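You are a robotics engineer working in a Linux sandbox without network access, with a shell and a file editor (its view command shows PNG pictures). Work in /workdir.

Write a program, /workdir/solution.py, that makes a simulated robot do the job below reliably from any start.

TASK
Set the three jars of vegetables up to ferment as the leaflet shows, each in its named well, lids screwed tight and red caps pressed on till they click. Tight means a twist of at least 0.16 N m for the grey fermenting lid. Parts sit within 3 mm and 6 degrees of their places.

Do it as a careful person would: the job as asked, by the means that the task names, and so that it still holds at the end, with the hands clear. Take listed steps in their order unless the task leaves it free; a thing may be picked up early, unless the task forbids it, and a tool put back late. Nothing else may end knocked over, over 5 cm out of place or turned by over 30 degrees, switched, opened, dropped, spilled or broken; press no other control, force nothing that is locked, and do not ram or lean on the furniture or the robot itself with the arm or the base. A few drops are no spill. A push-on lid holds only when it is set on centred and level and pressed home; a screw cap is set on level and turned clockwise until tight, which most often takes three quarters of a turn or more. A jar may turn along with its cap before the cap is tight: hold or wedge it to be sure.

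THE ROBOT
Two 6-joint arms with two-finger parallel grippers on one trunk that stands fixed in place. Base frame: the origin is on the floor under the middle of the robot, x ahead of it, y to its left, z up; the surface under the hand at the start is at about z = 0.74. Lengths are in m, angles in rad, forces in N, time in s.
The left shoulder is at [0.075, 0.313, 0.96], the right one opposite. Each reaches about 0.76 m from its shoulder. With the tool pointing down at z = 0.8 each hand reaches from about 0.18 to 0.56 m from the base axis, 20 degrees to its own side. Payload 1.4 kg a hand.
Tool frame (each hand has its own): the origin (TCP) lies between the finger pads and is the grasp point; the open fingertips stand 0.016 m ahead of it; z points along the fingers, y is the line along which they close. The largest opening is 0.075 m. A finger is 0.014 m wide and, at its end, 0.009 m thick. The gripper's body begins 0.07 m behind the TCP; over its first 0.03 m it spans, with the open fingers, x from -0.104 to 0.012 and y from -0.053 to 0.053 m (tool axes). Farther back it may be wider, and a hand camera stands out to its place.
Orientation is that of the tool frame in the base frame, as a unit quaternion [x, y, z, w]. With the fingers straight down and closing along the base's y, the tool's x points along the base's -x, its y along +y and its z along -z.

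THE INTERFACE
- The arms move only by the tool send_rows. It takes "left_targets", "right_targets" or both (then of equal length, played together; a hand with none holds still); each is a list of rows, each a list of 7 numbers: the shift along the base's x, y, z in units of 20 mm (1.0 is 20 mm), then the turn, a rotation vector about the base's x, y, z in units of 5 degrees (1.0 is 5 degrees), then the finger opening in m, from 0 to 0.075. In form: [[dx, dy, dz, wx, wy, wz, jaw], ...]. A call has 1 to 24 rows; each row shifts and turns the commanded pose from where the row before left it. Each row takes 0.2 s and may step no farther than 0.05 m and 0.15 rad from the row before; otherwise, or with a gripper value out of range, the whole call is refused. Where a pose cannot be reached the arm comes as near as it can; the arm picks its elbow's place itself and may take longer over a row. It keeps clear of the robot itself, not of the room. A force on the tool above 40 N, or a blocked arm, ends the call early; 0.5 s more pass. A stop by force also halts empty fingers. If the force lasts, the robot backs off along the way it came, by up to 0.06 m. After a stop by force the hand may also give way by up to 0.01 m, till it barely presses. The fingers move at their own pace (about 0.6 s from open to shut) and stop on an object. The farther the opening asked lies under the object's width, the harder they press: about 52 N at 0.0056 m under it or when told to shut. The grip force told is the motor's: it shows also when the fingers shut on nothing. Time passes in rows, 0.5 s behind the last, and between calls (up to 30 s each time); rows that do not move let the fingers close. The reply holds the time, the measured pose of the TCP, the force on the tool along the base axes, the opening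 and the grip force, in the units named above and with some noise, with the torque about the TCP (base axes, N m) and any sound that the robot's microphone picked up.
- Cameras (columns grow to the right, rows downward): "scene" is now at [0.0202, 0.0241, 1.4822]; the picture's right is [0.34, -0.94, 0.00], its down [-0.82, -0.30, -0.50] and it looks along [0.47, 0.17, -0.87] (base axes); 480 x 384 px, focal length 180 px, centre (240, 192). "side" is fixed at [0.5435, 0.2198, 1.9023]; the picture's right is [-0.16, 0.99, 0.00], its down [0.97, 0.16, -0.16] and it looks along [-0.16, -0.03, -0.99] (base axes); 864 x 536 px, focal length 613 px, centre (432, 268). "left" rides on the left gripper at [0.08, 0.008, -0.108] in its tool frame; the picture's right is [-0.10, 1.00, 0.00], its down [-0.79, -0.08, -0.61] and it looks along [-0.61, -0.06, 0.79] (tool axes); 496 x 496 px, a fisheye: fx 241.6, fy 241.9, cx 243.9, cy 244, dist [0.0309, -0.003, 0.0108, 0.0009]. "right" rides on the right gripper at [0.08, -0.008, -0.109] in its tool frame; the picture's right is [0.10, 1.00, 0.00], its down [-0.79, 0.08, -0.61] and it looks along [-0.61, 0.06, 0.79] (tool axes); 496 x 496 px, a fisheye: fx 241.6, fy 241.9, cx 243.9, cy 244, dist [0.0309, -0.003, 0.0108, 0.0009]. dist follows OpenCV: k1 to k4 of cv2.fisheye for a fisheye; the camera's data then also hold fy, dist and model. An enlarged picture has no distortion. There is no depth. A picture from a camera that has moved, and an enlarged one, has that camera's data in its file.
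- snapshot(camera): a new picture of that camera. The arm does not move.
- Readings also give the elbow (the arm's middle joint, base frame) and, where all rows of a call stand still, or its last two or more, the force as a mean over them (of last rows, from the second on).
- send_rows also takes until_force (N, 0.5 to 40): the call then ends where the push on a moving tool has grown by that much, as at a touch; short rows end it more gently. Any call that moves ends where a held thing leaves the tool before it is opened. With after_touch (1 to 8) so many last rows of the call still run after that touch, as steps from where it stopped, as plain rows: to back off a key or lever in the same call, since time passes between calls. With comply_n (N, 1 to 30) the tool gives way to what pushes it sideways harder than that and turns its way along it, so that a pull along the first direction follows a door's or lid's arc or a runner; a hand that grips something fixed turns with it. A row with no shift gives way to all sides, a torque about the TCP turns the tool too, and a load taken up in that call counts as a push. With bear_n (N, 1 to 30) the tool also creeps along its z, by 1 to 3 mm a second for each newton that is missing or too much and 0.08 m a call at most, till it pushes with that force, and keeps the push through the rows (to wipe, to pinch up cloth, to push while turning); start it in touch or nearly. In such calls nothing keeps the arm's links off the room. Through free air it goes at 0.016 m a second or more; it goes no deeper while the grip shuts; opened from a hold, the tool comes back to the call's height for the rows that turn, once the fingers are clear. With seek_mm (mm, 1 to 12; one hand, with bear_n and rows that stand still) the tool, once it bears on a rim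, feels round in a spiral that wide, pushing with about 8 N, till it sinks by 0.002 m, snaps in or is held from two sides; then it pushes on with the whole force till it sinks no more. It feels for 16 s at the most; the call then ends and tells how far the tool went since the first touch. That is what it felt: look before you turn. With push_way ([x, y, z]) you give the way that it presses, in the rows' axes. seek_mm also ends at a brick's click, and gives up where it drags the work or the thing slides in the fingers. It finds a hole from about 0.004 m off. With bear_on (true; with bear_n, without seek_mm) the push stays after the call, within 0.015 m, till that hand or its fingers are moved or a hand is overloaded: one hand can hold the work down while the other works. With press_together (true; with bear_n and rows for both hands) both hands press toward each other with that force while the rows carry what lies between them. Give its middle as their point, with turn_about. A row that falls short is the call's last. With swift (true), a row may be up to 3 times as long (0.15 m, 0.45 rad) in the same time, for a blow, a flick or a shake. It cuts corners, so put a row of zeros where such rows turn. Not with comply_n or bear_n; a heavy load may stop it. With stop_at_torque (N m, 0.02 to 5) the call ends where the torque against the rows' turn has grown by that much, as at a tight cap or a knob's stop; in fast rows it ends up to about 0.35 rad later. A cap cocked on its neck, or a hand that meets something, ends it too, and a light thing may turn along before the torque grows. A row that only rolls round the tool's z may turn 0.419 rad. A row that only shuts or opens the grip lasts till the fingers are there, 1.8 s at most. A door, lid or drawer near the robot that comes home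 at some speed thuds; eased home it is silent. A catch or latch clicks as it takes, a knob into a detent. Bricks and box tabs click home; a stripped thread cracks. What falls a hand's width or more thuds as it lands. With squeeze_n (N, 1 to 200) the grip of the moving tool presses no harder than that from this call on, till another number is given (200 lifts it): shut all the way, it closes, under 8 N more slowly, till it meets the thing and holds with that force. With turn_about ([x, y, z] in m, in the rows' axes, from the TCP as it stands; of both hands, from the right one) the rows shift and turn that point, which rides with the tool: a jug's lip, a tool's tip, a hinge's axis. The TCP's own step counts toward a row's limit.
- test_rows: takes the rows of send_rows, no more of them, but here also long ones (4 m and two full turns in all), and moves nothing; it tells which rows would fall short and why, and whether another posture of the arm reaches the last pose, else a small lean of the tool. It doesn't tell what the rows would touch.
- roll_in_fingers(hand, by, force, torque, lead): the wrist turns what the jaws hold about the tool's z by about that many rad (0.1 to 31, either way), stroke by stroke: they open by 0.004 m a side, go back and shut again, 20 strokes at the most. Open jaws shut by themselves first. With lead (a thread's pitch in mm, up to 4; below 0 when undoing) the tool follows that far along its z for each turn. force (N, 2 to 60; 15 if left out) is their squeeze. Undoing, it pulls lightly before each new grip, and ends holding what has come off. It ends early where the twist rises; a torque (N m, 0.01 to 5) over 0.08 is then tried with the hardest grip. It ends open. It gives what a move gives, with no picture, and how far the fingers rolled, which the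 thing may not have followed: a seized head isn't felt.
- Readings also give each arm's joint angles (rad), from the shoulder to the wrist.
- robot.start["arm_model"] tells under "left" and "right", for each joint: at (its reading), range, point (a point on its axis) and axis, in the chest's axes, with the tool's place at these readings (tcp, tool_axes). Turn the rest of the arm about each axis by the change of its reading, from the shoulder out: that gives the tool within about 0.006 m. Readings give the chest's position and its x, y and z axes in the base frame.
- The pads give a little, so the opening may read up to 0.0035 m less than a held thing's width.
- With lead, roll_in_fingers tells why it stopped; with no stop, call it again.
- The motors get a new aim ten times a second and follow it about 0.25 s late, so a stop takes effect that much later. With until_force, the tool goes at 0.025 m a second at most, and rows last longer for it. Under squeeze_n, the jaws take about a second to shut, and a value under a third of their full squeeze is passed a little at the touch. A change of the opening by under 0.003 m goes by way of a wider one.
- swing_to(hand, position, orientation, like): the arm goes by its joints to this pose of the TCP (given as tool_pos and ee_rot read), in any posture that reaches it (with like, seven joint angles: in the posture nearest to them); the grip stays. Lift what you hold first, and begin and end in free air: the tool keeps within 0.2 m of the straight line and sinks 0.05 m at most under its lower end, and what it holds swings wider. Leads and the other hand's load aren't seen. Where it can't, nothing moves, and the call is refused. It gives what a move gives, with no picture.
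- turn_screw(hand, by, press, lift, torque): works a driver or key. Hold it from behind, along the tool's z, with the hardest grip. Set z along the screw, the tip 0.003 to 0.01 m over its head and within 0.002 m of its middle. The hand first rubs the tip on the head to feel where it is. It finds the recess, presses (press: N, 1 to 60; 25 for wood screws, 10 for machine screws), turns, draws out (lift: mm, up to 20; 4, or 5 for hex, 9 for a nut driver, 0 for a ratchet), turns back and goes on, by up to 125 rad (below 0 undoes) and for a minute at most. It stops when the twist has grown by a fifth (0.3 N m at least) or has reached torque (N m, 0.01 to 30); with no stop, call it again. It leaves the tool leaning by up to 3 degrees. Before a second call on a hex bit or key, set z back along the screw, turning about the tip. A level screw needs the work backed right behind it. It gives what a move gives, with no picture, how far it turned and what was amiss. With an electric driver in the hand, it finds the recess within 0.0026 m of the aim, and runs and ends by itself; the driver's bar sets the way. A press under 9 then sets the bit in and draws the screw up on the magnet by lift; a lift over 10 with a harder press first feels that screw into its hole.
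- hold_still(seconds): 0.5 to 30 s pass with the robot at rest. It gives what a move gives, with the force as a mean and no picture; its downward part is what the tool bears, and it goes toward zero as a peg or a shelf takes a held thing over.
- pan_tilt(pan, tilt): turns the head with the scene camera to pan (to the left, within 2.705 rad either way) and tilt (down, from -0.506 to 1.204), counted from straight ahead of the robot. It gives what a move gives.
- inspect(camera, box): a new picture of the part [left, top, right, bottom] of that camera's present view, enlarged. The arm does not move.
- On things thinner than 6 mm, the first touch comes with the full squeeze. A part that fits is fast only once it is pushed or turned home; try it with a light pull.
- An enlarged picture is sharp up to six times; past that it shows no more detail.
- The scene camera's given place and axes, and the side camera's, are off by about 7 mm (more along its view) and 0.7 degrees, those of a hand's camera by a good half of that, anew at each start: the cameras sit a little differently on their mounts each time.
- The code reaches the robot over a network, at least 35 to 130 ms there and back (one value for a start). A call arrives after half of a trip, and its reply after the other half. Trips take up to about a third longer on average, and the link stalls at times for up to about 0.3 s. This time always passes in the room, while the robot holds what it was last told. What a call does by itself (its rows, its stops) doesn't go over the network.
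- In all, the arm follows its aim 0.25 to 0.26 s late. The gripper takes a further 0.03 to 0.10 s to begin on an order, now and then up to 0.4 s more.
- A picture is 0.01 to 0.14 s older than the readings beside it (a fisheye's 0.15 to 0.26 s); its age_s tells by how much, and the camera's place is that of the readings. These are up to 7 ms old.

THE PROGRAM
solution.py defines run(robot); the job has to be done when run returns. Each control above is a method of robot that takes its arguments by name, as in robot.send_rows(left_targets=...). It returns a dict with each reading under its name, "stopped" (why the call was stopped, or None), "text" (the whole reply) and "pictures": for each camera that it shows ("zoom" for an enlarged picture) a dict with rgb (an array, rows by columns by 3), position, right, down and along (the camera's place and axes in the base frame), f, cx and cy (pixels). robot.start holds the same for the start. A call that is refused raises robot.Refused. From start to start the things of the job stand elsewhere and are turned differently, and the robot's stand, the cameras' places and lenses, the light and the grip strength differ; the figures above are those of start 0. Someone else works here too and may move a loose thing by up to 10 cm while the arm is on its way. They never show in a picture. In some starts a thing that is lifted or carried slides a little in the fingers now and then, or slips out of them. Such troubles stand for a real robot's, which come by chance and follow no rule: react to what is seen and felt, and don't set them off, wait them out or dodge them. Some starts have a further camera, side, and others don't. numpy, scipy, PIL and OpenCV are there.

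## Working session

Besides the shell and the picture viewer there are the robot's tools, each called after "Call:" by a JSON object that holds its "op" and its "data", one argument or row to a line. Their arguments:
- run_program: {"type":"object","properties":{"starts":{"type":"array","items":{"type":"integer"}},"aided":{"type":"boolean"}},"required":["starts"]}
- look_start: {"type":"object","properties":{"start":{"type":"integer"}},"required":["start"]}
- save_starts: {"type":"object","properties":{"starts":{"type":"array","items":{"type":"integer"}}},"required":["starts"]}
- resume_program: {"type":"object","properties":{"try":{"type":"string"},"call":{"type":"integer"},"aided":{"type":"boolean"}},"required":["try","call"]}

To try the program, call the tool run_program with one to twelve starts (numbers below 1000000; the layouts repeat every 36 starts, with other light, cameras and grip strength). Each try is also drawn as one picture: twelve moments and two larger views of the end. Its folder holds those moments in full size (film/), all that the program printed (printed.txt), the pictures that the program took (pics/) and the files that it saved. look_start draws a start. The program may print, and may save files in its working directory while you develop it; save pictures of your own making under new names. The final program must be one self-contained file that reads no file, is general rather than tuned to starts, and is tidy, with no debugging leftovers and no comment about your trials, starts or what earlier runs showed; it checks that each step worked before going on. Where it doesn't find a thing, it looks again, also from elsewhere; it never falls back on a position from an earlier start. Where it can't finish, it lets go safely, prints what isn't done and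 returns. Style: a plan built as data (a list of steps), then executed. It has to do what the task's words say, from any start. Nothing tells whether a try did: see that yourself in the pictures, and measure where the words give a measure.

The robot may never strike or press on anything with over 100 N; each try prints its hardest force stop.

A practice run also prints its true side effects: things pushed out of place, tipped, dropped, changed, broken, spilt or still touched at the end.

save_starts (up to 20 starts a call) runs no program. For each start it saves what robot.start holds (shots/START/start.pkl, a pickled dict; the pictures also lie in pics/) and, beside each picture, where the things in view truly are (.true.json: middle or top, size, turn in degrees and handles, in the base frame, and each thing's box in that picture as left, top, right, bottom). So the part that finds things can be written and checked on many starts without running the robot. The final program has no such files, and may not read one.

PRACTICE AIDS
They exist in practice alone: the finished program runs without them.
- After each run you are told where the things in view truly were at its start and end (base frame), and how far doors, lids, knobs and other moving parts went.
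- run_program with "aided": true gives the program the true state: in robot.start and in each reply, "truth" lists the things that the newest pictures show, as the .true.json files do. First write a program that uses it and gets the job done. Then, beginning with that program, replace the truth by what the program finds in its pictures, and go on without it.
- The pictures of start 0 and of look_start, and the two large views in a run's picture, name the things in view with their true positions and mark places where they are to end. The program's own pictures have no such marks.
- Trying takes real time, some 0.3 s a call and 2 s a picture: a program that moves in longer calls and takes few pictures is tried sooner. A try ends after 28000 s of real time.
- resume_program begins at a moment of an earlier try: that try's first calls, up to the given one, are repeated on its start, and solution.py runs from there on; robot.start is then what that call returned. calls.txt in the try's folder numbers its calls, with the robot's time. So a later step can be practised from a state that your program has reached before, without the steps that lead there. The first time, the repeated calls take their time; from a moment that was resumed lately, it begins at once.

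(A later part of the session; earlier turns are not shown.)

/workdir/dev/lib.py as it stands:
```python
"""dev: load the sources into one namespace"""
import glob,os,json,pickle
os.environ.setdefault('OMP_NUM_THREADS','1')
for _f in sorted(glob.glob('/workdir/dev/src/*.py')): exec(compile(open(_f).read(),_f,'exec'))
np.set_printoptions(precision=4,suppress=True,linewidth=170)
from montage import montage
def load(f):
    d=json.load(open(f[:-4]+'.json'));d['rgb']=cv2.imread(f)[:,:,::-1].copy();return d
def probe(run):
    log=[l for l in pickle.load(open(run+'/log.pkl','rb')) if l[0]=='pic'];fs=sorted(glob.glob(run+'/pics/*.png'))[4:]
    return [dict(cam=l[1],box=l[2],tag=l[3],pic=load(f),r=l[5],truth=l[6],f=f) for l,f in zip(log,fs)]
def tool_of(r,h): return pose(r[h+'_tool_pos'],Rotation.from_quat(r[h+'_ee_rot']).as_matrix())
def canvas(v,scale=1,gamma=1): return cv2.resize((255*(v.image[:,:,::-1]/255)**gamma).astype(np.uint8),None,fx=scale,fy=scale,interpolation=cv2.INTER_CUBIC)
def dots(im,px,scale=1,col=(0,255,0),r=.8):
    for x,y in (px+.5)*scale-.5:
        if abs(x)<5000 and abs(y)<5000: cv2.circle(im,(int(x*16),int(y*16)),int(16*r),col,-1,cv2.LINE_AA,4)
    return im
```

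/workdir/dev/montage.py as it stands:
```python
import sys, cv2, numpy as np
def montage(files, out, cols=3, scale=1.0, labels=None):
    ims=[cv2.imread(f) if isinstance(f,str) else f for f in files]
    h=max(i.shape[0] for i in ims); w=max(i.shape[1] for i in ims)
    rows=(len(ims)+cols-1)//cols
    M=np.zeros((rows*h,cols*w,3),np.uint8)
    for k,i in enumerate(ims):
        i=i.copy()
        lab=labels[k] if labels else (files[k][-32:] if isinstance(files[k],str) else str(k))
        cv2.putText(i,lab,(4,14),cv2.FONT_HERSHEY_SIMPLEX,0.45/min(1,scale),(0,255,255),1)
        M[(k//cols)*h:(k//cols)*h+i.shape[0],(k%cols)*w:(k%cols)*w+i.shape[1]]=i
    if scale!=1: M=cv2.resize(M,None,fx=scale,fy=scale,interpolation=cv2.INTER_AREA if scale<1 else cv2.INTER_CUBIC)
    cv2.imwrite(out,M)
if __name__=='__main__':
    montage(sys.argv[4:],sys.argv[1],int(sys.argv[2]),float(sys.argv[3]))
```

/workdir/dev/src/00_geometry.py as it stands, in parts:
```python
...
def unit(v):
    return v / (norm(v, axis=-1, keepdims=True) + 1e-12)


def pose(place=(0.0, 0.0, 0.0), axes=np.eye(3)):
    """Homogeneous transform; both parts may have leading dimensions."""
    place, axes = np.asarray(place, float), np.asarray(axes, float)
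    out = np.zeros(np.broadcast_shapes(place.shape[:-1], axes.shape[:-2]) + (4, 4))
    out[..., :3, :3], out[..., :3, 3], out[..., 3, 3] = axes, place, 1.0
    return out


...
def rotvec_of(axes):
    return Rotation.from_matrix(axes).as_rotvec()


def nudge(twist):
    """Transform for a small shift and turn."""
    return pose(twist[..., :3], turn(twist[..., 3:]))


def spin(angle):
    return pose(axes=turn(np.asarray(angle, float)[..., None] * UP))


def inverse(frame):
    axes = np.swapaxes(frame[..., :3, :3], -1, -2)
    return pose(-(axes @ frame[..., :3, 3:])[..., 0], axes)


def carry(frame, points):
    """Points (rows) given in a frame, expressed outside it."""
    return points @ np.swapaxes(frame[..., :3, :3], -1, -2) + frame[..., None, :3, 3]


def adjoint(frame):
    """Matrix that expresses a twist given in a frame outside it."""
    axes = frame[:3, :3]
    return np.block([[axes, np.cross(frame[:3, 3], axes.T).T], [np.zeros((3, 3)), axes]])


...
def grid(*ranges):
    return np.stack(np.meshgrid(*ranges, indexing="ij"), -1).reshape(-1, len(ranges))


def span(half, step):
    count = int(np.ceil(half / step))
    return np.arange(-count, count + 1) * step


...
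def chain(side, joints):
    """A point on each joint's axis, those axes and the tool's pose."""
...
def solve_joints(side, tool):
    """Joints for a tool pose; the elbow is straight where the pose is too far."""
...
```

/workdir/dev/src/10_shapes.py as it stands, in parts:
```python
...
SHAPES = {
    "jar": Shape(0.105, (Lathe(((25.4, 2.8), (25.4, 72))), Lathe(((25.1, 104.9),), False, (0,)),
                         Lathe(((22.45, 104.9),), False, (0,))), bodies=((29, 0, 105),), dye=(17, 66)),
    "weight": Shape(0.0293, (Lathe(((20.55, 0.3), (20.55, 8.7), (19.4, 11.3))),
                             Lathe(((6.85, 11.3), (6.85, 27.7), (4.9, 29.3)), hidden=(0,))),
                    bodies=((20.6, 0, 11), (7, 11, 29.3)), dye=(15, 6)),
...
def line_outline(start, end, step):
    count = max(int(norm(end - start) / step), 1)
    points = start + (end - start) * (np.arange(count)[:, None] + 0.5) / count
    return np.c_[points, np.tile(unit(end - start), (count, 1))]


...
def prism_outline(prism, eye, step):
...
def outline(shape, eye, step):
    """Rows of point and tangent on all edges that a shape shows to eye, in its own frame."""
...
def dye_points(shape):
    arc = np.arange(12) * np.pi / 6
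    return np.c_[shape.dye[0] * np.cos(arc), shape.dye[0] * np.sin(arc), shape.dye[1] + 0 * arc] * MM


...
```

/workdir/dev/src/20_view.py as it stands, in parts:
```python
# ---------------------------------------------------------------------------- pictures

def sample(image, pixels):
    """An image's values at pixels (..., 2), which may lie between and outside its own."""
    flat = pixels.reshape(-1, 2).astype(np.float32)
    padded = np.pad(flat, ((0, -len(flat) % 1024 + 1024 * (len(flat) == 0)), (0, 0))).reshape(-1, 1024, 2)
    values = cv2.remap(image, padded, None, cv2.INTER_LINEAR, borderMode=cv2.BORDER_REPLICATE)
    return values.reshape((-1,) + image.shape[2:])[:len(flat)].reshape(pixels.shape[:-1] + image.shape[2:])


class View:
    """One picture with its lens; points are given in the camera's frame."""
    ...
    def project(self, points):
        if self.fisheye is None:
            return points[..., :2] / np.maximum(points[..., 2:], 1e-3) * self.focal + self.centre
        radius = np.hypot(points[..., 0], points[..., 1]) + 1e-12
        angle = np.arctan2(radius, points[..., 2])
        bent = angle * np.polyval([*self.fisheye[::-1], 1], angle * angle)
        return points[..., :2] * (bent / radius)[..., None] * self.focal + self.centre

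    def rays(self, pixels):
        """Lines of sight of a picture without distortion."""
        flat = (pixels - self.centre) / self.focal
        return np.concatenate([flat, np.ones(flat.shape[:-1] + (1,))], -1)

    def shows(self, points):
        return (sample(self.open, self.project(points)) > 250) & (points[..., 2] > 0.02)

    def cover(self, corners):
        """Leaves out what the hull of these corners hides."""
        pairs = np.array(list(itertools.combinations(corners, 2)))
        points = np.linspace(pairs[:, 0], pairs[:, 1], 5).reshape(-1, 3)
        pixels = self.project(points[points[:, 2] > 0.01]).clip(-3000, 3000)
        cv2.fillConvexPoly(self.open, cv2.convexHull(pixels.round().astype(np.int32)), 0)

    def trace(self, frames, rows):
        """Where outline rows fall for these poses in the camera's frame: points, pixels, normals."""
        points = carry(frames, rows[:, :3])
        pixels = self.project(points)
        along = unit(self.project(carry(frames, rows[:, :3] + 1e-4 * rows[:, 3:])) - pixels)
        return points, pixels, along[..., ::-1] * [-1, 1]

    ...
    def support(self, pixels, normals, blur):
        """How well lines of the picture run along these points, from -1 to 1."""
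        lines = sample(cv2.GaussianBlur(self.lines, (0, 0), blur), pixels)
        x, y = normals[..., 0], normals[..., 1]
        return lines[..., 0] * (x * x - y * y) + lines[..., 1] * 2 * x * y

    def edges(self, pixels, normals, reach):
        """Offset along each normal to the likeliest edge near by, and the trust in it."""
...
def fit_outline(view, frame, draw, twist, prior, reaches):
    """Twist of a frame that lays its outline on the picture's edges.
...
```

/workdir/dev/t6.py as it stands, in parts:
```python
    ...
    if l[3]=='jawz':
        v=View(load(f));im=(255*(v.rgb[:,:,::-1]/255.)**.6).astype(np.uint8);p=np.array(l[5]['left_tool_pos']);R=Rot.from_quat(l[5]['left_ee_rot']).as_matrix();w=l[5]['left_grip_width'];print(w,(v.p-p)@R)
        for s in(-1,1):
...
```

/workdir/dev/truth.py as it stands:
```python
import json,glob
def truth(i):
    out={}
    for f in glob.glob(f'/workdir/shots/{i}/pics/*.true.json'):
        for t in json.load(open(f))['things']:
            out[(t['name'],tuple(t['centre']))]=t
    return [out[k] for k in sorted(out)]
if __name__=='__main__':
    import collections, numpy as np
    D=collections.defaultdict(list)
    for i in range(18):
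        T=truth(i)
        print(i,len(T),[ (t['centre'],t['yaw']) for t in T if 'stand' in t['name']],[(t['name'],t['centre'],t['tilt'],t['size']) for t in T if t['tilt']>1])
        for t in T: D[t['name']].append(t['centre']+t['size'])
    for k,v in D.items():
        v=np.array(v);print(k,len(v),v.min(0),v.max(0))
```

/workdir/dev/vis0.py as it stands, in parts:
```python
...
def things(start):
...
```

```bash
cd /workdir/dev; cat > c1.py <<'E'
from lib import *
from scipy.optimize import least_squares
P=[p for s in (1,5,8,9,12,15) for p in probe(f'../runs/010_start{s}') if p['tag']=='fingers']
# params mm: half tip width, C(x,y,z), D(y,z),E(y,z),F(y,z)
th=np.array([5.7,-30,0,-11,3.5,17,8.5,-10,13.5,-22.])
def rows_of(th,step=.0007):
    L=[[(th[0],0,17),(-th[0],0,17),th[1:4]],[(6,*th[4:6]),(6,*th[6:8]),(6,*th[8:10])]];out=[]
    for sg in(-1,1):
        for l in L:
            l=(np.array(l,float)+[0,37.5,0])*[1,sg,1]*MM
            for (a,b),n in zip(zip(l,l[1:]),(24,30)): out.append(np.c_[a+(b-a)*np.linspace(.08,.92,n)[:,None],np.tile(unit(b-a),(n,1))])
    return np.concatenate(out)
for p in P:
    p['v']=View(p['pic']);p['F']=inverse(p['v'].told)@tool_of(p['r'],p['cam']);p['key']=(p['f'].split('/')[2],p['cam'])
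    M=inverse(p['F']);A=adjoint(M);p['C']=A@np.diag(np.array([.004,.004,.009,.007,.007,.007])**2)@A.T
    v=p['v'];R=rows_of(th);G=grid(span(.014,.001),span(.014,.001),span(.02,.004))@M[:3,:3].T
    _,px,n=v.trace(p['F']@pose(G),R[::3]);sc=v.support(px,n,2.5).mean(1);p['t']=np.r_[G[sc.argmax()],0,0,0]
for it in range(4):
    R=rows_of(th)
    for p in P:
        p['t'],I,pull,q,_=fit_outline(p['v'],p['F'],lambda f:R,p['t'],p['C'],(4,3,2,1.5,1,1));p['q']=q
        _,px,n=p['v'].trace(p['F']@nudge(p['t']),R);o,w=p['v'].edges(px,n,2);p['obs']=(px+o[:,None]*n,n,w)
    good=[p for p in P if p['q']>.5]
    def res(x):
        R=rows_of(x[:10]);out=[]
        for i,p in enumerate(good):
            t=x[10+6*i:16+6*i];u,n,w=p['obs'];e=((p['v'].project(carry(p['F']@nudge(t),R[:,:3]))-u)*n).sum(1)
            out+=[np.sqrt(w)*np.arctan(e/.6)*.6/.4,np.linalg.solve(np.linalg.cholesky(p['C']),t)]
        return np.concatenate(out+[(x[:10]-th)/np.array([5,.01,5,5,5,.01,5,5,5,.01])])
    x=least_squares(res,np.r_[th,np.concatenate([p['t'] for p in good])],x_scale=np.r_[[1]*10,[.001]*6*len(good)],max_nfev=8).x;th=x[:10]
    for i,p in enumerate(good): p['t']=x[10+6*i:16+6*i]
    print(th.round(2),np.round([p['q'] for p in P],2))
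for p in P:
    M=inverse(p['F']);M2=inverse(p['F']@nudge(p['t']));D=inverse(M)@M2;print(p['key'],round(p['q'],2),(D[:3,3]*1e3).round(1),(rotvec_of(D[:3,:3])/DEG).round(2),(p['t'][:3]*1e3).round(2))
montage([dots(canvas(p['v'],1.5,.6),p['v'].project(carry(p['F']@nudge(p['t']),rows_of(th)[:,:3])),1.5) for p in P[24:26]],'m.png',2)
E
time python3 c1.py
```

```text
[  6.14 -30.     0.87  -9.5    2.98  17.     7.65  -9.65  12.81 -22.  ] [0.9  0.88 0.92 0.91 0.87 0.89 0.9  0.85 0.88 0.88 0.86 0.9  0.87 0.88 0.85 0.86 0.9  0.86 0.87 0.87 0.84 0.89 0.82 0.81 0.81 0.9  0.79 0.8  0.87 0.87 0.9  0.86 0.89
 0.89 0.89 0.89]
[  6.01 -30.     0.85  -9.26   2.98  17.     7.65  -9.59  12.83 -22.  ] [0.99 1.   0.99 1.   0.99 1.   0.99 0.99 0.99 0.98 0.96 0.98 0.97 0.99 0.95 0.97 0.99 0.98 0.99 1.   0.97 0.99 0.89 0.98 0.97 1.   0.97 0.97 0.99 0.99 0.98 0.99 0.99
 1.   0.99 0.99]
[  5.99 -30.     0.82  -9.4    2.97  17.     7.64  -9.61  12.82 -22.  ] [0.99 1.   0.99 1.   0.99 1.   0.99 0.99 0.99 0.98 0.97 0.98 0.97 0.99 0.96 0.97 0.99 0.98 0.99 0.99 0.98 0.99 0.9  0.98 0.97 1.   0.97 0.97 1.   0.99 0.98 0.99 0.99
 1.   0.99 0.99]
[  5.99 -30.     0.82  -9.4    2.97  17.     7.64  -9.6   12.83 -22.  ] [0.99 1.   0.99 1.   0.99 1.   0.99 0.99 0.99 0.98 0.97 0.98 0.97 0.99 0.96 0.97 0.99 0.98 0.99 0.99 0.97 0.99 0.9  0.98 0.96 1.   0.97 0.97 1.   0.98 0.98 0.99 0.99
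 1.   0.99 0.99]
('010_start1', 'left') 0.99 [-1.4 -1.  -7.3] [ 0.19 -0.19 -0.39] [-5.83  1.3   4.81]
('010_start1', 'right') 1.0 [ 4.6 -1.6 -6.2] [ 0.18  0.17 -0.04] [-5.83 -4.44  3.68]
('010_start1', 'left') 0.99 [-2.  -0.8 -7.3] [ 0.06  0.03 -0.4 ] [-5.39  1.39  5.18]
('010_start1', 'left') 1.0 [-1.7 -1.1 -7.3] [ 0.15 -0.04 -0.42] [-5.82  1.27  4.88]
('010_start1', 'right') 0.99 [ 4.6 -1.8 -6.5] [0.24 0.27 0.07] [-6.33 -4.69  3.62]
('010_start1', 'right') 1.0 [ 4.8 -1.3 -6.3] [0.27 0.19 0.16] [-5.87 -4.72  3.74]
('010_start5', 'left') 0.99 [ 2.3 -7.5  0.9] [ 0.19 -0.05  0.06] [-5.43 -2.7  -5.61]
('010_start5', 'right') 0.99 [-2.3 -5.9  2.4] [-0.01 -0.45  0.03] [-2.75  3.66 -5.53]
('010_start5', 'left') 0.99 [ 1.1 -8.3  1.1] [-0.17  0.22 -0.05] [-5.34 -2.21 -5.7 ]
('010_start5', 'left') 0.98 [ 1.3 -8.   1.3] [-0.08  0.34  0.02] [-5.17 -2.59 -5.83]
('010_start5', 'right') 0.97 [-2.5 -6.   2. ] [ 0.02 -0.23 -0.03] [-3.26  3.37 -5.28]
('010_start5', 'right') 0.98 [-2.2 -5.9  2.1] [-0.06 -0.22 -0.  ] [-2.97  3.02 -5.25]
('010_start8', 'left') 0.97 [5.6 0.7 1.6] [-0.18 -0.07 -0.26] [ 2.4  -5.22 -0.56]
('010_start8', 'right') 0.99 [-2.3 -1.  -0.9] [ 0.35 -0.34  0.1 ] [-1.63  3.27 -0.4 ]
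('010_start8', 'left') 0.96 [5.1 1.5 1.6] [ 0.06  0.11 -0.32] [ 2.6  -5.14 -0.37]
('010_start8', 'left') 0.97 [5.7 1.  1.1] [ 0.03 -0.09 -0.19] [ 1.94 -5.28 -0.31]
('010_start8', 'right') 0.99 [-1.9 -1.2 -1. ] [ 0.32 -0.38  0.11] [-1.86  2.99 -0.36]
('010_start8', 'right') 0.98 [-2.  -1.1 -1.2] [ 0.34 -0.36  0.07] [-2.    3.11 -0.22]
('010_start9', 'left') 0.99 [ 0.3 -1.4  4.1] [ 0.21 -0.27  0.36] [ 0.97  0.42 -4.44]
('010_start9', 'right') 0.99 [ 0.3 -0.8  1.5] [-0.01  0.17  0.13] [ 0.24 -0.75 -1.71]
('010_start9', 'left') 0.97 [-0.  -1.5  3.7] [ 0.27 -0.29  0.23] [ 0.49  0.72 -4.25]
('010_start9', 'left') 0.99 [-0.3 -1.6  3.8] [ 0.22 -0.18  0.28] [ 0.62  0.72 -4.26]
('010_start9', 'right') 0.9 [-0.1 -0.9  1.6] [0.09 0.22 0.16] [ 0.07 -0.45 -1.89]
('010_start9', 'right') 0.98 [ 0.4 -0.9  1.6] [0.02 0.16 0.27] [ 0.09 -0.78 -1.85]
('010_start12', 'left') 0.96 [-2.7  0.7  5.1] [-0.15 -0.24  0.1 ] [ 3.64  3.65 -3.43]
('010_start12', 'right') 1.0 [ 1.1 -3.2  2.1] [ 0.23 -0.42 -0.22] [-1.65  0.03 -3.95]
('010_start12', 'left') 0.97 [-2.9  0.8  5.4] [-0.16 -0.21  0.03] [ 3.86  3.73 -3.54]
('010_start12', 'left') 0.97 [-3.2  0.4  4.5] [-0.27 -0.04 -0.03] [ 3.24  3.65 -2.99]
('010_start12', 'right') 1.0 [ 0.7 -3.7  2. ] [ 0.17 -0.23 -0.26] [-1.98 -0.   -4.07]
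('010_start12', 'right') 0.98 [ 0.9 -3.2  1.9] [ 0.36 -0.32 -0.18] [-2.03  0.03 -3.99]
('010_start15', 'left') 0.98 [1.8 1.1 1.9] [ 0.24  0.09 -0.03] [ 1.8  -1.86 -1.18]
('010_start15', 'right') 0.99 [ 0.6 -1.2  4.3] [ 0.1  -0.06  0.32] [ 1.46 -0.62 -4.21]
('010_start15', 'left') 0.99 [1.5 1.4 1.7] [ 0.47  0.19 -0.07] [ 1.43 -1.83 -1.17]
('010_start15', 'left') 1.0 [1.4 1.1 2.3] [0.33 0.33 0.01] [ 1.84 -1.97 -1.66]
('010_start15', 'right') 0.99 [ 0.2 -1.1  4. ] [0.06 0.02 0.32] [ 1.45 -0.45 -3.95]
('010_start15', 'right') 0.99 [ 0.3 -0.7  4.2] [0.28 0.01 0.5 ] [ 1.43 -0.53 -4.16]
real	1m9.423s
user	1m1.064s
sys	0m8.522s
```

```bash
cd /workdir/dev/src && cat > 30_belief.py <<'E'
# ---------------------------------------------------------------------------- what is known

class Belief:
    """One Gaussian over all small unknowns: errors of arms and cameras, places of things."""

    SIZE = 320

    def __init__(self):
        self.mean, self.cov, self.used = np.zeros(self.SIZE), np.zeros((self.SIZE, self.SIZE)), 0

    def add(self, spread):
        part = slice(self.used, self.used + len(spread))
        self.used = part.stop
        self.loosen(part, spread, keep=0.0)
        return part

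    def loosen(self, part, spread, keep=1.0):
        """Keeps a share of what is known of a part, and adds this spread to it."""
        self.mean[part] *= keep
        self.cov[part] *= keep
        self.cov[:, part] *= keep
        self.cov[part, part] += np.diag(np.square(spread))

    def spread(self, slopes):
        return slopes @ self.cov @ slopes.T

    def absorb(self, slopes, information, pull):
        """Takes in a measurement of slopes @ error, given as an information matrix and vector."""
        shared = self.cov @ slopes.T
        gain = shared @ np.linalg.inv(np.eye(len(pull)) + information @ slopes @ shared)
        self.mean += gain @ pull
        self.cov -= gain @ information @ shared.T
        self.cov = (self.cov + self.cov.T) / 2

    def join(self, located, part):
        """Appends a part's small shift and turn to a (pose, slopes) pair."""
        frame, slopes = located[0] @ nudge(self.mean[part]), located[1].copy()
        slopes[:, part] += adjoint(frame)
        return frame, slopes


def fixed(frame):
    return frame, np.zeros((6, Belief.SIZE))


def shifted(located, frame):
    return located[0] @ frame, located[1]


def relative(located, base):
    """Pose of one frame in another, and the slopes of its twist in its own axes."""
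    return inverse(base[0]) @ located[0], adjoint(inverse(located[0])) @ (located[1] - base[1])


def spreads(across, up, tilt, twirl=0.0):
    """Spread of a pose, from mm and degrees."""
    return np.array([across * MM, across * MM, up * MM, tilt * DEG, tilt * DEG, twirl * DEG])


class Thing:
    """Something on the table, on another thing or in a hand."""

    def __init__(self, belief, kind, colour=None):
        self.belief, self.kind, self.colour, self.shape = belief, kind, colour or kind, SHAPES[kind]
        self.part = belief.add(np.zeros(6))
        self.parent, self.pivot, self.rest = None, np.eye(4), np.eye(4)
        self.known = False
        self.fitted = False

    def put(self, parent, seat, spread, pivot=None):
        """Takes it to be at seat in the parent's frame; spread is about pivot, in that frame's axes."""
        self.parent, self.known = parent, True
        self.pivot = pose(seat[:3, 3] if pivot is None else pivot)
        self.rest = inverse(self.pivot) @ seat
        self.belief.loosen(self.part, spread, keep=0.0)

    def locate(self):
        base = self.parent.locate() if self.parent else fixed(np.eye(4))
        return shifted(self.belief.join(shifted(base, self.pivot), self.part), self.rest)

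    @property
    def frame(self):
        return self.locate()[0]

    @property
    def middle(self):
        return (self.frame @ [0, 0, self.shape.height / 2, 1])[:3]

    def rests_on(self, other):
        return self.parent is other or (isinstance(self.parent, Thing) and self.parent.rests_on(other))


class ArmModel:
    """Where a hand and its camera truly are, given the motors' readings."""

    WANDER = spreads(1.2, 1.2, 0.25, 0.25)
    USUAL_LEVERS = np.array([0.0, 0.42, 0.26, 0.03, 0.0, 0.0])

    def __init__(self, belief, side, start):
        self.belief, self.side = belief, side
        self.offsets = belief.add(np.full(6, 0.045))
        self.flex = belief.add([0.0, 0.04, 0.06, 0.06, 0.06, 0.0])
        self.foot = belief.add(spreads(8, 8, 0.6))
        self.wander = belief.add(self.WANDER)
        self.mount = belief.add(spreads(4, 9, 0.4, 0.4))
        self.camera_in_tool = inverse(self.read_tool(start)) @ View(start["pictures"][side]).told
        self.joints = solve_joints(side, self.read_tool(start))
        self.opening = start[side + "_grip_width"]

    def read_tool(self, reply):
        axes = Rotation.from_quat(reply[self.side + "_ee_rot"]).as_matrix()
        return pose(reply[self.side + "_tool_pos"], axes)

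    def follow(self, told_tool):
        """Takes a new reading; what the model leaves out changes with the way gone."""
        joints = solve_joints(self.side, told_tool)
        keep = np.exp(-norm(joints - self.joints))
        self.belief.loosen(self.wander, self.WANDER * np.sqrt(1 - keep ** 2), keep)
        self.joints = joints

    def levers(self, joints):
        """The lever of the hand's weight about each joint, less the usual one."""
        points, axes, tool = chain(self.side, joints)
        mass = (tool @ [-0.04, 0, -0.1, 1])[..., None, :3]
        return (axes * np.cross(UP, mass - points)).sum(-1) - self.USUAL_LEVERS

    def bent(self, joints):
        return self.belief.mean[self.offsets] + self.belief.mean[self.flex] * self.levers(joints)

    def foot_error(self):
        foot = pose(ARM_FOOT[self.side])
        return shifted(self.belief.join(fixed(foot), self.foot), inverse(foot))

    def links_at(self, joints):
        """True joint points and tool pose for these readings."""
        foot = self.foot_error()[0]
        points, _, tool = chain(self.side, joints + self.bent(joints))
        return carry(foot, points), foot @ tool @ nudge(self.belief.mean[self.wander])

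    def joints_for(self, tool):
        """Readings at which the tool truly has this pose."""
        plain = inverse(self.foot_error()[0]) @ tool @ inverse(nudge(self.belief.mean[self.wander]))
        true = solve_joints(self.side, plain)
        joints = true - self.bent(true - self.bent(true - self.belief.mean[self.offsets]))
        joints[..., 2] = np.where(true[..., 2] < FOREARM_BEND + 0.1, 0.0, joints[..., 2])
        return joints

    def locate(self):
        foot, slopes = self.foot_error()
        points, axes, tool = chain(self.side, self.joints + self.bent(self.joints))
        slopes[:, self.offsets] = adjoint(foot) @ np.c_[np.cross(points, axes), axes].T
        slopes[:, self.flex] = slopes[:, self.offsets] * self.levers(self.joints)
        return self.belief.join((foot @ tool, slopes), self.wander)

    def locate_camera(self):
        return self.belief.join(shifted(self.locate(), self.camera_in_tool), self.mount)

    @property
    def frame(self):
        return self.locate()[0]


E
cat >> 10_shapes.py <<'E'
# The gripper in its tool frame, in mm; a finger's y counts from its inner face.
FINGER_EDGES = (((6, 0, 16), (-6, 0, 16), (-30, 0.8, -10.4)), ((6, 3, 16), (6, 7.65, -10.6), (6, 12.8, -23)))
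FINGER_HULL = ((7, -1, 17), (-7, -1, 17), (7, 4.5, 17), (-32, -1, -10), (-106, -1, -48), (8, -1, -60),
               (7, 11, -10), (8, 33, -42), (8, 33, -60))
PALM_HULL = tuple(itertools.product((-105, 14), (-62, 62), (-50, -125)))


def on_finger(corners, opening, way):
    return (np.array(corners) * MM + [0, opening / 2, 0]) * [1, way, 1]


def finger_outline(opening):
    lines = [on_finger(edge, opening, way) for edge in FINGER_EDGES for way in (-1, 1)]
    return np.concatenate([line_outline(start, end, 0.7 * MM)[1:-1] for line in lines for start, end in zip(line, line[1:])])


E
cat >> 20_view.py <<'E'
def search_outline(view, frame, rows, prior):
    """The twist, among those that the prior allows, whose outline the picture supports best."""
    rows = rows[::max(len(rows) // 120, 1)]
    flow = view.flow(frame, rows[:, :3]).reshape(-1, 6)
    root = np.linalg.cholesky(prior + 1e-12 * np.eye(6))
    _, pixels_per_sigma, ways = np.linalg.svd(flow @ root / np.sqrt(len(rows)), full_matrices=False)
    _, pixels, normals = view.trace(frame, rows)
    best, halves = np.zeros(4), 3.5 * pixels_per_sigma[:4]
    ways = root @ ways[:4].T / pixels_per_sigma[:4]
    while halves.max() > 2.5:
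        step = 1.5
        while np.prod(2 * np.ceil(halves / step) * (halves > step) + 1) > 5000:
            step *= 1.2
        tries = best + grid(*[span(half * (half > step), step) for half in halves])
        if halves.max() > 20:
            _, moved, turned = view.trace(frame @ nudge(tries @ ways.T), rows)
        else:
            _, pixels, turned = view.trace(frame @ nudge(ways @ best), rows)
            moved = pixels + ((tries - best) @ ways.T @ flow.T).reshape(len(tries), -1, 2)
        score = view.support(moved, turned, 0.6 * step).mean(1)
        best = tries[(score * np.exp(-0.015 * ((tries / pixels_per_sigma[:4]) ** 2).sum(1))).argmax()]
        halves = np.minimum(halves, 1.5 * step)
    return ways @ best


E
sed -i 's/    _, pixels, normals = view.trace(frame, rows)\n    best/    best/' 20_view.py
cd .. && cat > c2.py <<'E'
from lib import *
from truth import truth
from scipy.optimize import least_squares
# head pose from truth; colours; overlay of prisms
def true_things(s):
    out=[]
    for t in truth(s):
        w=t['name'].split();k=w[-1];c=np.array([*t['centre'][:2],.74])
        if k=='stand':
            F=pose(c)@spin(np.radians(t['yaw'])-np.pi/2);out.append(('stand','stand',F));out+=[('well',n,F@pose([0,j*.1,.01])) for j,n in zip((-1,0,1),('kraut','beet','carrot'))]
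        elif t['tilt']<5: out.append((k,w[0] if k=='jar' else k,pose(c)))
    return out
def register(v,cam,O,C):
    def draw(f):
        eye=inverse(f)[:3,3];R=[]
        for k,_,F in O:
            e=(inverse(F)@[*eye,1])[:3];r=outline(SHAPES[k],e,3*norm(e)/v.focal[0]);R.append(np.c_[carry(F,r[:,:3]),r[:,3:]@F[:3,:3].T])
        R=np.concatenate(R);return R[v.shows(carry(f,R[:,:3]))]
    f=inverse(cam);A=adjoint(cam);C=A@C@A.T
    if len(draw(f))<20: return cam,0
    t=search_outline(v,f,draw(f),C);t,_,_,q,_=fit_outline(v,f,draw,t,C,(3,2,1.5,1,1));return inverse(f@nudge(t)),q
if __name__=='__main__':
    import time;out=[]
    for s in (1,5,8,9,12,15):
        O=true_things(s)
        for p in probe(f'../runs/010_start{s}'):
            if p['tag'] not in('tile','fish','wide'): continue
            t0=time.time();v=View(p['pic'])
            if p['tag']=='fish':
                M=inverse(v.told)@tool_of(p['r'],p['cam'])
                for c in(on_finger(FINGER_HULL,.075,1),on_finger(FINGER_HULL,.075,-1),np.array(PALM_HULL)*MM): v.cover(carry(M,c))
            cam,q=register(v,v.told,O,np.diag(spreads(*((7,15,.7,.7) if p['tag']!='fish' else (12,12,3,3)))**2));D=inverse(v.told)@cam
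            print(s,p['tag'],round(q,2),(D[:3,3]*1e3).round(1),(rotvec_of(D[:3,:3])/DEG).round(2),round(time.time()-t0,2));out.append((s,p['tag'],p['f'],cam,q))
    pickle.dump(out,open('reg.pkl','wb'))
E
python3 c2.py
```

```text
1 wide 0.94 [ 4.1 -8.   8.2] [-0.34 -0.92 -1.12] 0.31
1 tile 0.91 [ 3.9 -1.5  9.6] [ 0.05 -0.87 -1.34] 0.78
1 tile 0.95 [ 5.1 -8.3  6.4] [-0.32 -0.96 -1.17] 0.21
1 tile 0.91 [ 0.8 -4.8  6.3] [-0.06 -0.71 -1.29] 0.2
1 tile 0.93 [ 2.6 -9.2  6.1] [-0.37 -0.84 -1.12] 0.31
1 tile 0.98 [  6.2 -10.    5.4] [-0.42 -1.   -1.13] 0.48
1 tile 0.92 [ 0.3 -4.2  5.7] [-0.06 -0.67 -1.2 ] 0.25
1 fish 0.93 [-2.7  3.8 -7.7] [3.03 0.82 1.51] 0.37
1 fish 0.85 [-5.8  1.6 -8.4] [ 3.23 -0.17  0.55] 0.39
1 fish 0.85 [  9.4  -2.3 -10.2] [-1.22 -0.79 -1.51] 0.48
1 fish 0.82 [ 9.9 -0.6 -7.6] [-0.77 -0.71 -1.51] 0.42
5 wide 0.96 [-0.4 -2.1 -2.6] [ 0.04  0.3  -0.63] 0.17
5 tile 0.95 [ 0.6 -9.1 -3.7] [-0.38  0.17 -0.69] 0.22
5 tile 0.94 [ 2.3 -0.7 -3.1] [ 0.18  0.11 -0.65] 0.2
5 tile 0.88 [-1.7 -3.5 -4.1] [ 0.04  0.38 -0.76] 0.2
5 tile 0.98 [  3.6 -10.1  -5.9] [-0.36 -0.04 -0.52] 0.17
5 tile 0.98 [ 3.   2.4 -3.7] [ 0.37  0.1  -0.32] 0.15
5 tile 0.9 [-0.1 -4.1 -3.1] [-0.04  0.26 -0.67] 0.26
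5 fish 0.74 [ 3.5 -3.9 -1.1] [ 0.42 -2.13  1.68] 0.47
5 fish 0.69 [ 6.9 -2.8 -0.1] [ 1.3  -3.2   2.23] 1.07
5 fish 0.9 [-7.9 -5.1  0.1] [-0.12  1.53 -0.57] 0.41
5 fish 0.88 [-7.4 -3.4 -2.1] [-0.17  1.25 -1.02] 0.24
8 wide 0.93 [ 0.5 -2.6  4.3] [ 0.33 -0.26  0.14] 0.25
8 tile 0.98 [ 1.2 -6.   0.5] [ 0.26 -0.36  0.3 ] 0.28
8 tile 0.95 [-6.   2.6  2.4] [ 0.75  0.13 -0.09] 0.27
8 tile 0.9 [-3.7 -2.8  3.3] [0.32 0.02 0.09] 0.26
8 tile 0.91 [-1.8  0.6  3.1] [ 0.62 -0.1   0.01] 0.3
8 tile 0.94 [-0.1  2.2  2.5] [ 0.73 -0.24 -0.01] 0.3
8 tile 0.91 [-4.7  0.2  3.5] [ 0.59  0.06 -0.09] 0.24
8 fish 0.93 [13.5  2.7  0.8] [ 2.6  -1.52  1.47] 0.37
8 fish 0.77 [ 0.2  3.9 -2.6] [ 2.31 -1.04  0.96] 0.71
8 fish 0.84 [-8.1 -3.3 -4.2] [-1.67  2.35 -1.27] 0.43
8 fish 0.85 [-6.7 -2.7 -2.9] [-1.4   2.24 -1.43] 0.58
9 wide 0.93 [-3.3  7.1  5.6] [-0.16 -0.14  0.04] 0.17
9 tile 0.91 [-5.1  7.5  5.9] [-0.12 -0.01 -0.1 ] 0.19
9 tile 0.89 [-3.6  5.8  3.8] [-0.2  -0.14 -0.08] 0.22
9 tile 0.88 [-4.8  7.6  2.1] [-0.12 -0.03  0.13] 0.25
9 tile 0.93 [-3.6  6.3  3.8] [-0.19 -0.14 -0.1 ] 0.28
9 tile 0.84 [-5.8  3.6 -1.4] [-0.33  0.02 -0.02] 0.21
9 tile 0.91 [-3.8  5.3  3.8] [-0.22 -0.11  0.05] 0.29
9 fish 0.86 [ 2.4 -0.8 -0.1] [ 3.03  0.19 -2.81] 0.67
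9 fish 0.83 [-7.   1.2  5.2] [ 2.87  0.03 -3.46] 0.57
9 fish 0.81 [0.8 2.4 0.1] [ 0.34 -0.07 -2.65] 0.39
9 fish 0.82 [2.3 2.8 1.9] [ 0.56 -0.01 -2.86] 0.45
12 wide 0.87 [-12.   -6.2   1.9] [-0.56  0.31 -0.17] 0.27
12 tile 0.91 [-6.  -2.8  0.7] [-0.31 -0.01  0.1 ] 0.32
12 tile 0.94 [-13.1  -4.8  -0.9] [-0.47  0.38 -0.28] 0.29
12 tile 0.91 [-11.   -1.1  -0.4] [-0.27  0.27 -0.06] 0.31
12 tile 0.94 [-9.  -3.   4.2] [-0.32  0.22  0.17] 0.99
12 tile 0.93 [-12.1  -3.7  -2. ] [-0.39  0.33 -0.  ] 0.22
12 tile 0.89 [-13.8  -1.   -1.1] [-0.22  0.44 -0.15] 0.26
12 fish 0.81 [6.6 2.6 5.5] [ 3.28 -2.17 -0.33] 0.47
12 fish 0.74 [-2.4  2.8  4.2] [ 3.23 -2.77 -1.1 ] 0.53
12 fish 0.86 [ 5.5 -2.1 -0.2] [ 1.11 -2.42  1.95] 0.41
12 fish 0.89 [ 4.7 -1.7  0.7] [ 1.27 -2.44  1.87] 0.46
15 wide 0.92 [ 0.3 -3.  -3.7] [-0.38 -0.19  0.5 ] 0.22
15 tile 0.98 [ 3.2 -8.2 -7. ] [-0.61 -0.38  0.53] 0.28
15 tile 0.93 [ -2.3 -10.1  -5.3] [-0.78 -0.01  0.34] 0.25
15 tile 0.89 [ -0.  -10.9  -3.5] [-0.76 -0.18  0.08] 0.19
15 tile 0.91 [ 4.3 -0.3 -5. ] [-0.14 -0.41  0.41] 0.29
15 tile 0.98 [  4.4 -10.9  -4.5] [-0.84 -0.41  0.4 ] 0.4
15 tile 0.88 [-0.6 -7.9 -5.1] [-0.61 -0.11  0.19] 0.24
15 fish 0.93 [-1.9  1.4 -1.3] [-0.77  1.54 -1.41] 0.39
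15 fish 0.86 [1.8 0.4 0.4] [-0.83  1.31 -1.81] 0.45
15 fish 0.87 [ 5.5 -1.7  0.9] [-1.53 -1.67  1.45] 0.23
15 fish 0.91 [ 6.8 -1.2  2.9] [-1.33 -1.59  1.28] 0.42
```

```bash
cd /workdir/dev; cat > c3.py <<'E'
from lib import *
from scipy.optimize import least_squares
reg=pickle.load(open('reg.pkl','rb'));R={f.split('/')[2][9:]+'/'+f.split('/')[-1][:3]:(View(load(f)),cam,tag) for s,tag,f,cam,q in reg}
def hit(k,px,z):
    v,cam,_=R[k];d=v.rays(np.array(px,float))@cam[:3,:3].T;return cam[:3,3]+d*((z-cam[2,3])/d[...,2:])
c=hit('12/012',[(39,195),(250,235),(251,278),(32,237)],.76);print(c,norm(c[0]-c[1]),norm(c[1]-c[2]))
a,b=hit('12/012',(105,194),.74),hit('12/013',(81,171),.74);print(a,b,norm(a-b))
for z in(.95,1.,1.05): t=hit('12/008',[(222,115),(324,130)],z);print(z,t,norm(t[0]-t[1]))
def fitprism(mk,x0,keys,name):
    x=np.array(x0,float)
    for reach in (6,5,4,3,2,1.5,1.5):
        obs=[]
        for k in keys:
            v,cam,tag=R[k];F=lambda x:inverse(cam)@pose([x[0],x[1],.74])@spin(x[2]);eye=inverse(F(x))[:3,3]
            segs=[(r[0,:3],r[-1,:3]) for r in prism_outline(mk(x),eye,.0005)]
            def rows(x,eye=eye): return np.concatenate([np.c_[np.linspace(r[0,:3],r[-1,:3],30),np.tile(r[0,3:],(30,1))] for r in prism_outline(mk(x),eye,.0002)])
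            P,px,n=v.trace(F(x),rows(x));o,w=v.edges(px,n,reach);obs.append((v,cam,rows,px+o[:,None]*n,n,w*v.shows(P)))
        def res(y): return np.concatenate([np.sqrt(w)*np.arctan(((v.project(carry(inverse(cam)@pose([y[0],y[1],.74])@spin(y[2]),rows(y)[:,:3]))-u)*n).sum(1)/reach*2) for v,cam,rows,u,n,w in obs]+[(y-x)[3:]/30])
        x=least_squares(res,x,diff_step=None,jac=lambda y:np.array([(res(y+d)-res(y-d))/2/norm(d) for d in np.diag([1e-3,1e-3,3e-3]+[1]*(len(x)-3))]).T,max_nfev=5).x
    print(name,x);return x,obs
ims={}
m=c.mean(0);d=c[0]-c[1]
x,obs=fitprism(lambda x:(x[3],((-x[4]/2,0),(x[4]/2,0),(x[4]/2,x[5]),(-x[4]/2,x[5]))),[m[0],m[1],np.arctan2(-d[0],d[1]),norm(d)*1e3,norm(c[1]-c[2])*1e3,20],['12/012','12/009','12/030','12/036'],'rack')
def show(x,obs,keys):
    for k,(v,cam,rows,u,n,w) in zip(keys,obs): dots(ims.setdefault(k,canvas(v)),v.project(carry(inverse(cam)@pose([x[0],x[1],.74])@spin(x[2]),rows(x)[:,:3])))
show(x,obs,['12/012','12/009','12/030','12/036'])
m=(a+b)/2;d=b-a;K=['12/008','12/012','12/013','12/030','12/036','12/024']
x,obs=fitprism(lambda x:(x[3],((0,0),(x[4],0),(x[5],x[6]))),[m[0],m[1],np.arctan2(-d[0],d[1]),norm(d)*1e3,130,65,265],K,'leaflet');show(x,obs,K)
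montage([ims[k] for k in K],'m.png',3)
E
python3 c3.py
```

```text
[[ 0.6004 -0.0452  0.76  ]
 [ 0.6023 -0.2438  0.76  ]
 [ 0.5537 -0.2431  0.76  ]
 [ 0.5496 -0.0439  0.76  ]] 0.19860032920597273 0.04862324563946575
[ 0.6333 -0.1114  0.74  ] [0.651  0.3102 0.74  ] 0.4220203893820039
0.95 [[ 0.8653  0.3258  0.95  ]
 [ 0.8683 -0.1362  0.95  ]] 0.46204392516629594
1.0 [[ 0.7893  0.299   1.    ]
 [ 0.792  -0.1207  1.    ]] 0.4197378751472528
1.05 [[ 0.7133  0.2722  1.05  ]
 [ 0.7157 -0.1052  1.05  ]] 0.37743182512820966
rack [  0.5802  -0.1449  -0.0013 199.0609  49.5729  16.9   ]
leaflet [  0.6422   0.099   -0.0421 418.3932 131.153   94.2103 259.7326]
```

View /workdir/dev/m.png

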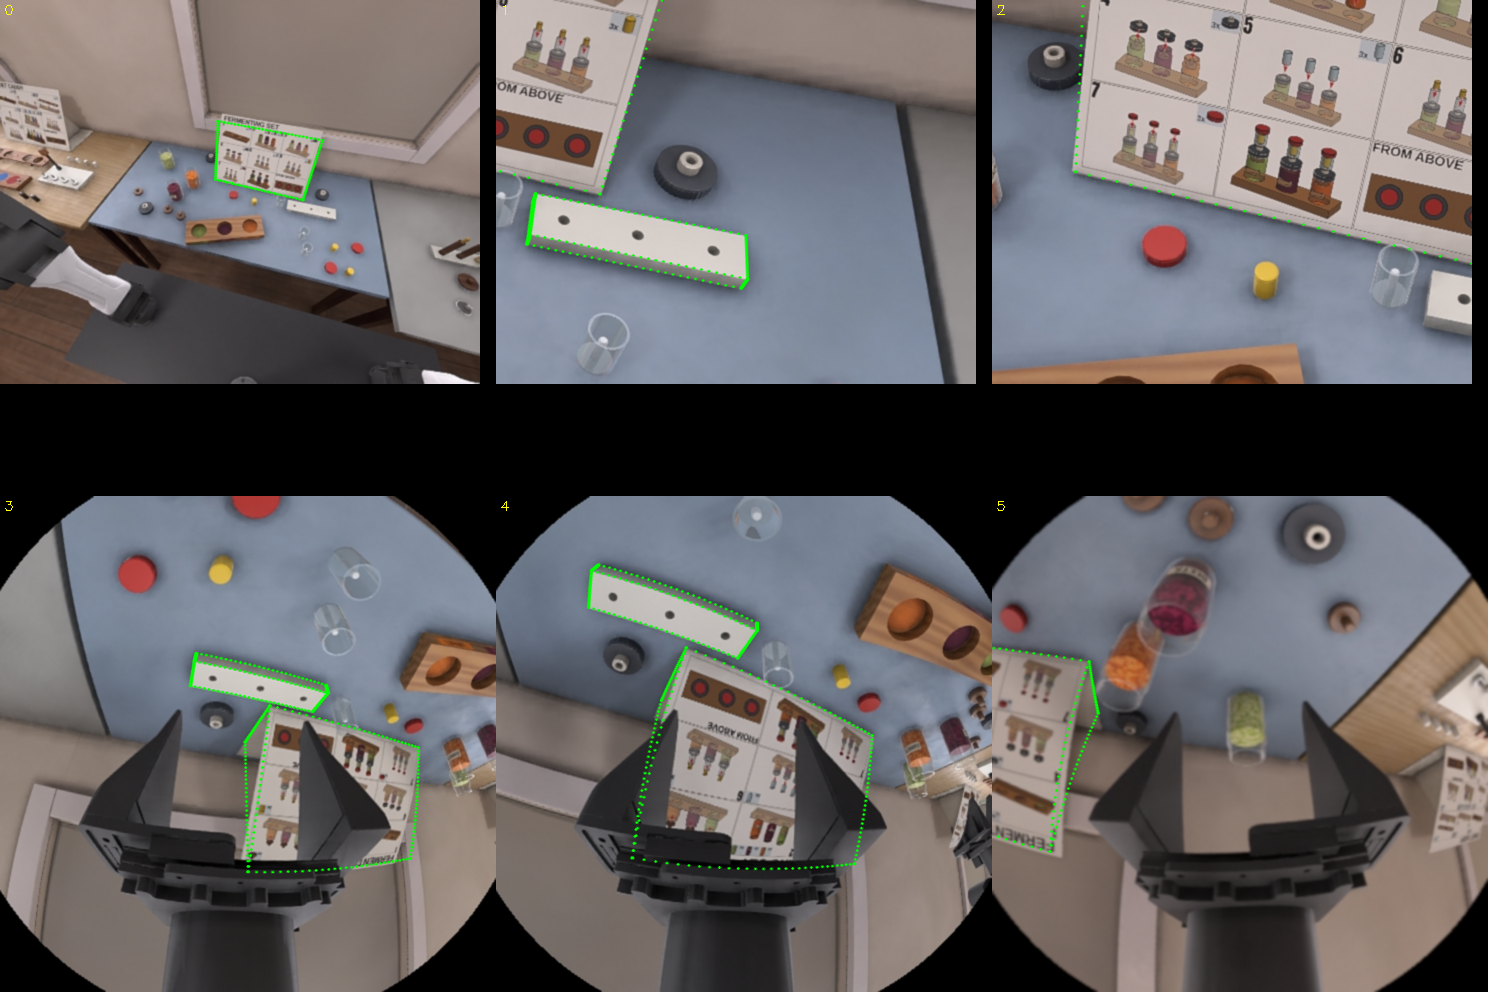

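```bash
cd /workdir/dev; sed -i 's/norm(d)\*1e3,130,65,265\]/norm(d)*1e3,150,140,268]/' c3.py; python3 c3.py | tail -1; cat > c4.py <<'E'
from c2 import *
reg=pickle.load(open('reg.pkl','rb'));import collections
D=collections.defaultdict(list)
for s,tag,f,cam,q in reg:
    v=View(load(f));O=true_things(s);W=inverse(cam)
    if tag=='fish': v.open[200:]=0
    st=O[[k for k,_,_ in O].index('stand')][2][:3,3]
    G=np.c_[grid(span(.1,.01),span(.45,.02))+st[:2]+[.07,-.04],np.full(21*47,.74)];c=carry(W,G);t=sample(v.tone,v.project(c))[v.shows(c)]
    t=t[t[:,1]-t[:,0]>.15]
    if len(t)<30: continue
    ref=np.median(t,0);D['table '+tag].append(ref[None]);
    if tag=='wide': continue
    D['tab'].append(t[::20]-ref)
    for k,col,F in O:
        if k=='stand': P=carry(F,np.array([[x,y,.028] for x in(-.035,.035) for y in(-.14,-.05,.05,.14)]))
        elif not SHAPES[k].dye: continue
        else: P=carry(F,dye_points(SHAPES[k]))
        c=carry(W,P)
        if v.shows(c).all() and not(s==8 and k=='well'): D[k+' '+col].append(np.median(sample(v.tone,v.project(c))-ref,0)[None])
for k in sorted(D):
    a=np.concatenate(D[k]);print(f'{k:16}',len(a),np.median(a,0).round(2),np.percentile(a,3,0).round(2),np.percentile(a,97,0).round(2))
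E
python3 c4.py
```

```text
leaflet [  0.642    0.0997  -0.041  421.0012 117.4511 144.193  265.4745]
cap cap          10 [ 1.21 -0.21 -0.81] [ 0.98 -0.25 -0.93] [ 1.28 -0.14 -0.65]
float float      34 [ 0.28 -1.18  0.2 ] [ 0.25 -1.31 -0.15] [ 0.3  -0.99  0.42]
jar beet         13 [ 0.62  0.06 -0.78] [ 0.51  0.03 -0.87] [ 0.69  0.1  -0.6 ]
jar carrot       9 [ 0.61 -0.66 -0.14] [ 0.57 -0.9  -0.21] [ 0.64 -0.58 -0.03]
jar kraut        5 [ 0.07 -0.53  0.25] [ 0.06 -0.55  0.17] [ 0.07 -0.46  0.34]
lid lid          26 [ 0.07 -0.04 -0.53] [ 0.06 -0.07 -0.91] [ 0.09 -0.03 -0.32]
stand stand      6 [ 0.44 -0.54 -0.1 ] [ 0.38 -0.55 -0.22] [ 0.46 -0.42 -0.04]
tab              492 [-0. -0.  0.] [-0.02 -0.03 -0.47] [0.05 0.01 0.15]
table fish       17 [-0.08  0.13  4.76] [-0.12  0.09  4.6 ] [-0.06  0.18  4.95]
table tile       25 [-0.08  0.12  4.75] [-0.14  0.1   4.56] [-0.06  0.18  5.03]
table wide       4 [-0.08  0.14  4.74] [-0.13  0.11  4.67] [-0.07  0.18  5.01]
weight weight    33 [ 0.35 -0.31 -0.44] [ 0.26 -0.35 -0.64] [ 0.37 -0.2  -0.23]
well beet        12 [ 0.77  0.14 -1.12] [ 0.59 -0.15 -1.25] [ 0.83  0.16 -0.87]
well carrot      13 [ 0.72 -0.85 -0.4 ] [ 0.66 -0.93 -0.65] [ 0.76 -0.72 -0.29]
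well kraut       12 [ 0.02 -0.72 -0.02] [ 0.01 -0.74 -0.21] [ 0.14 -0.62  0.15]
```

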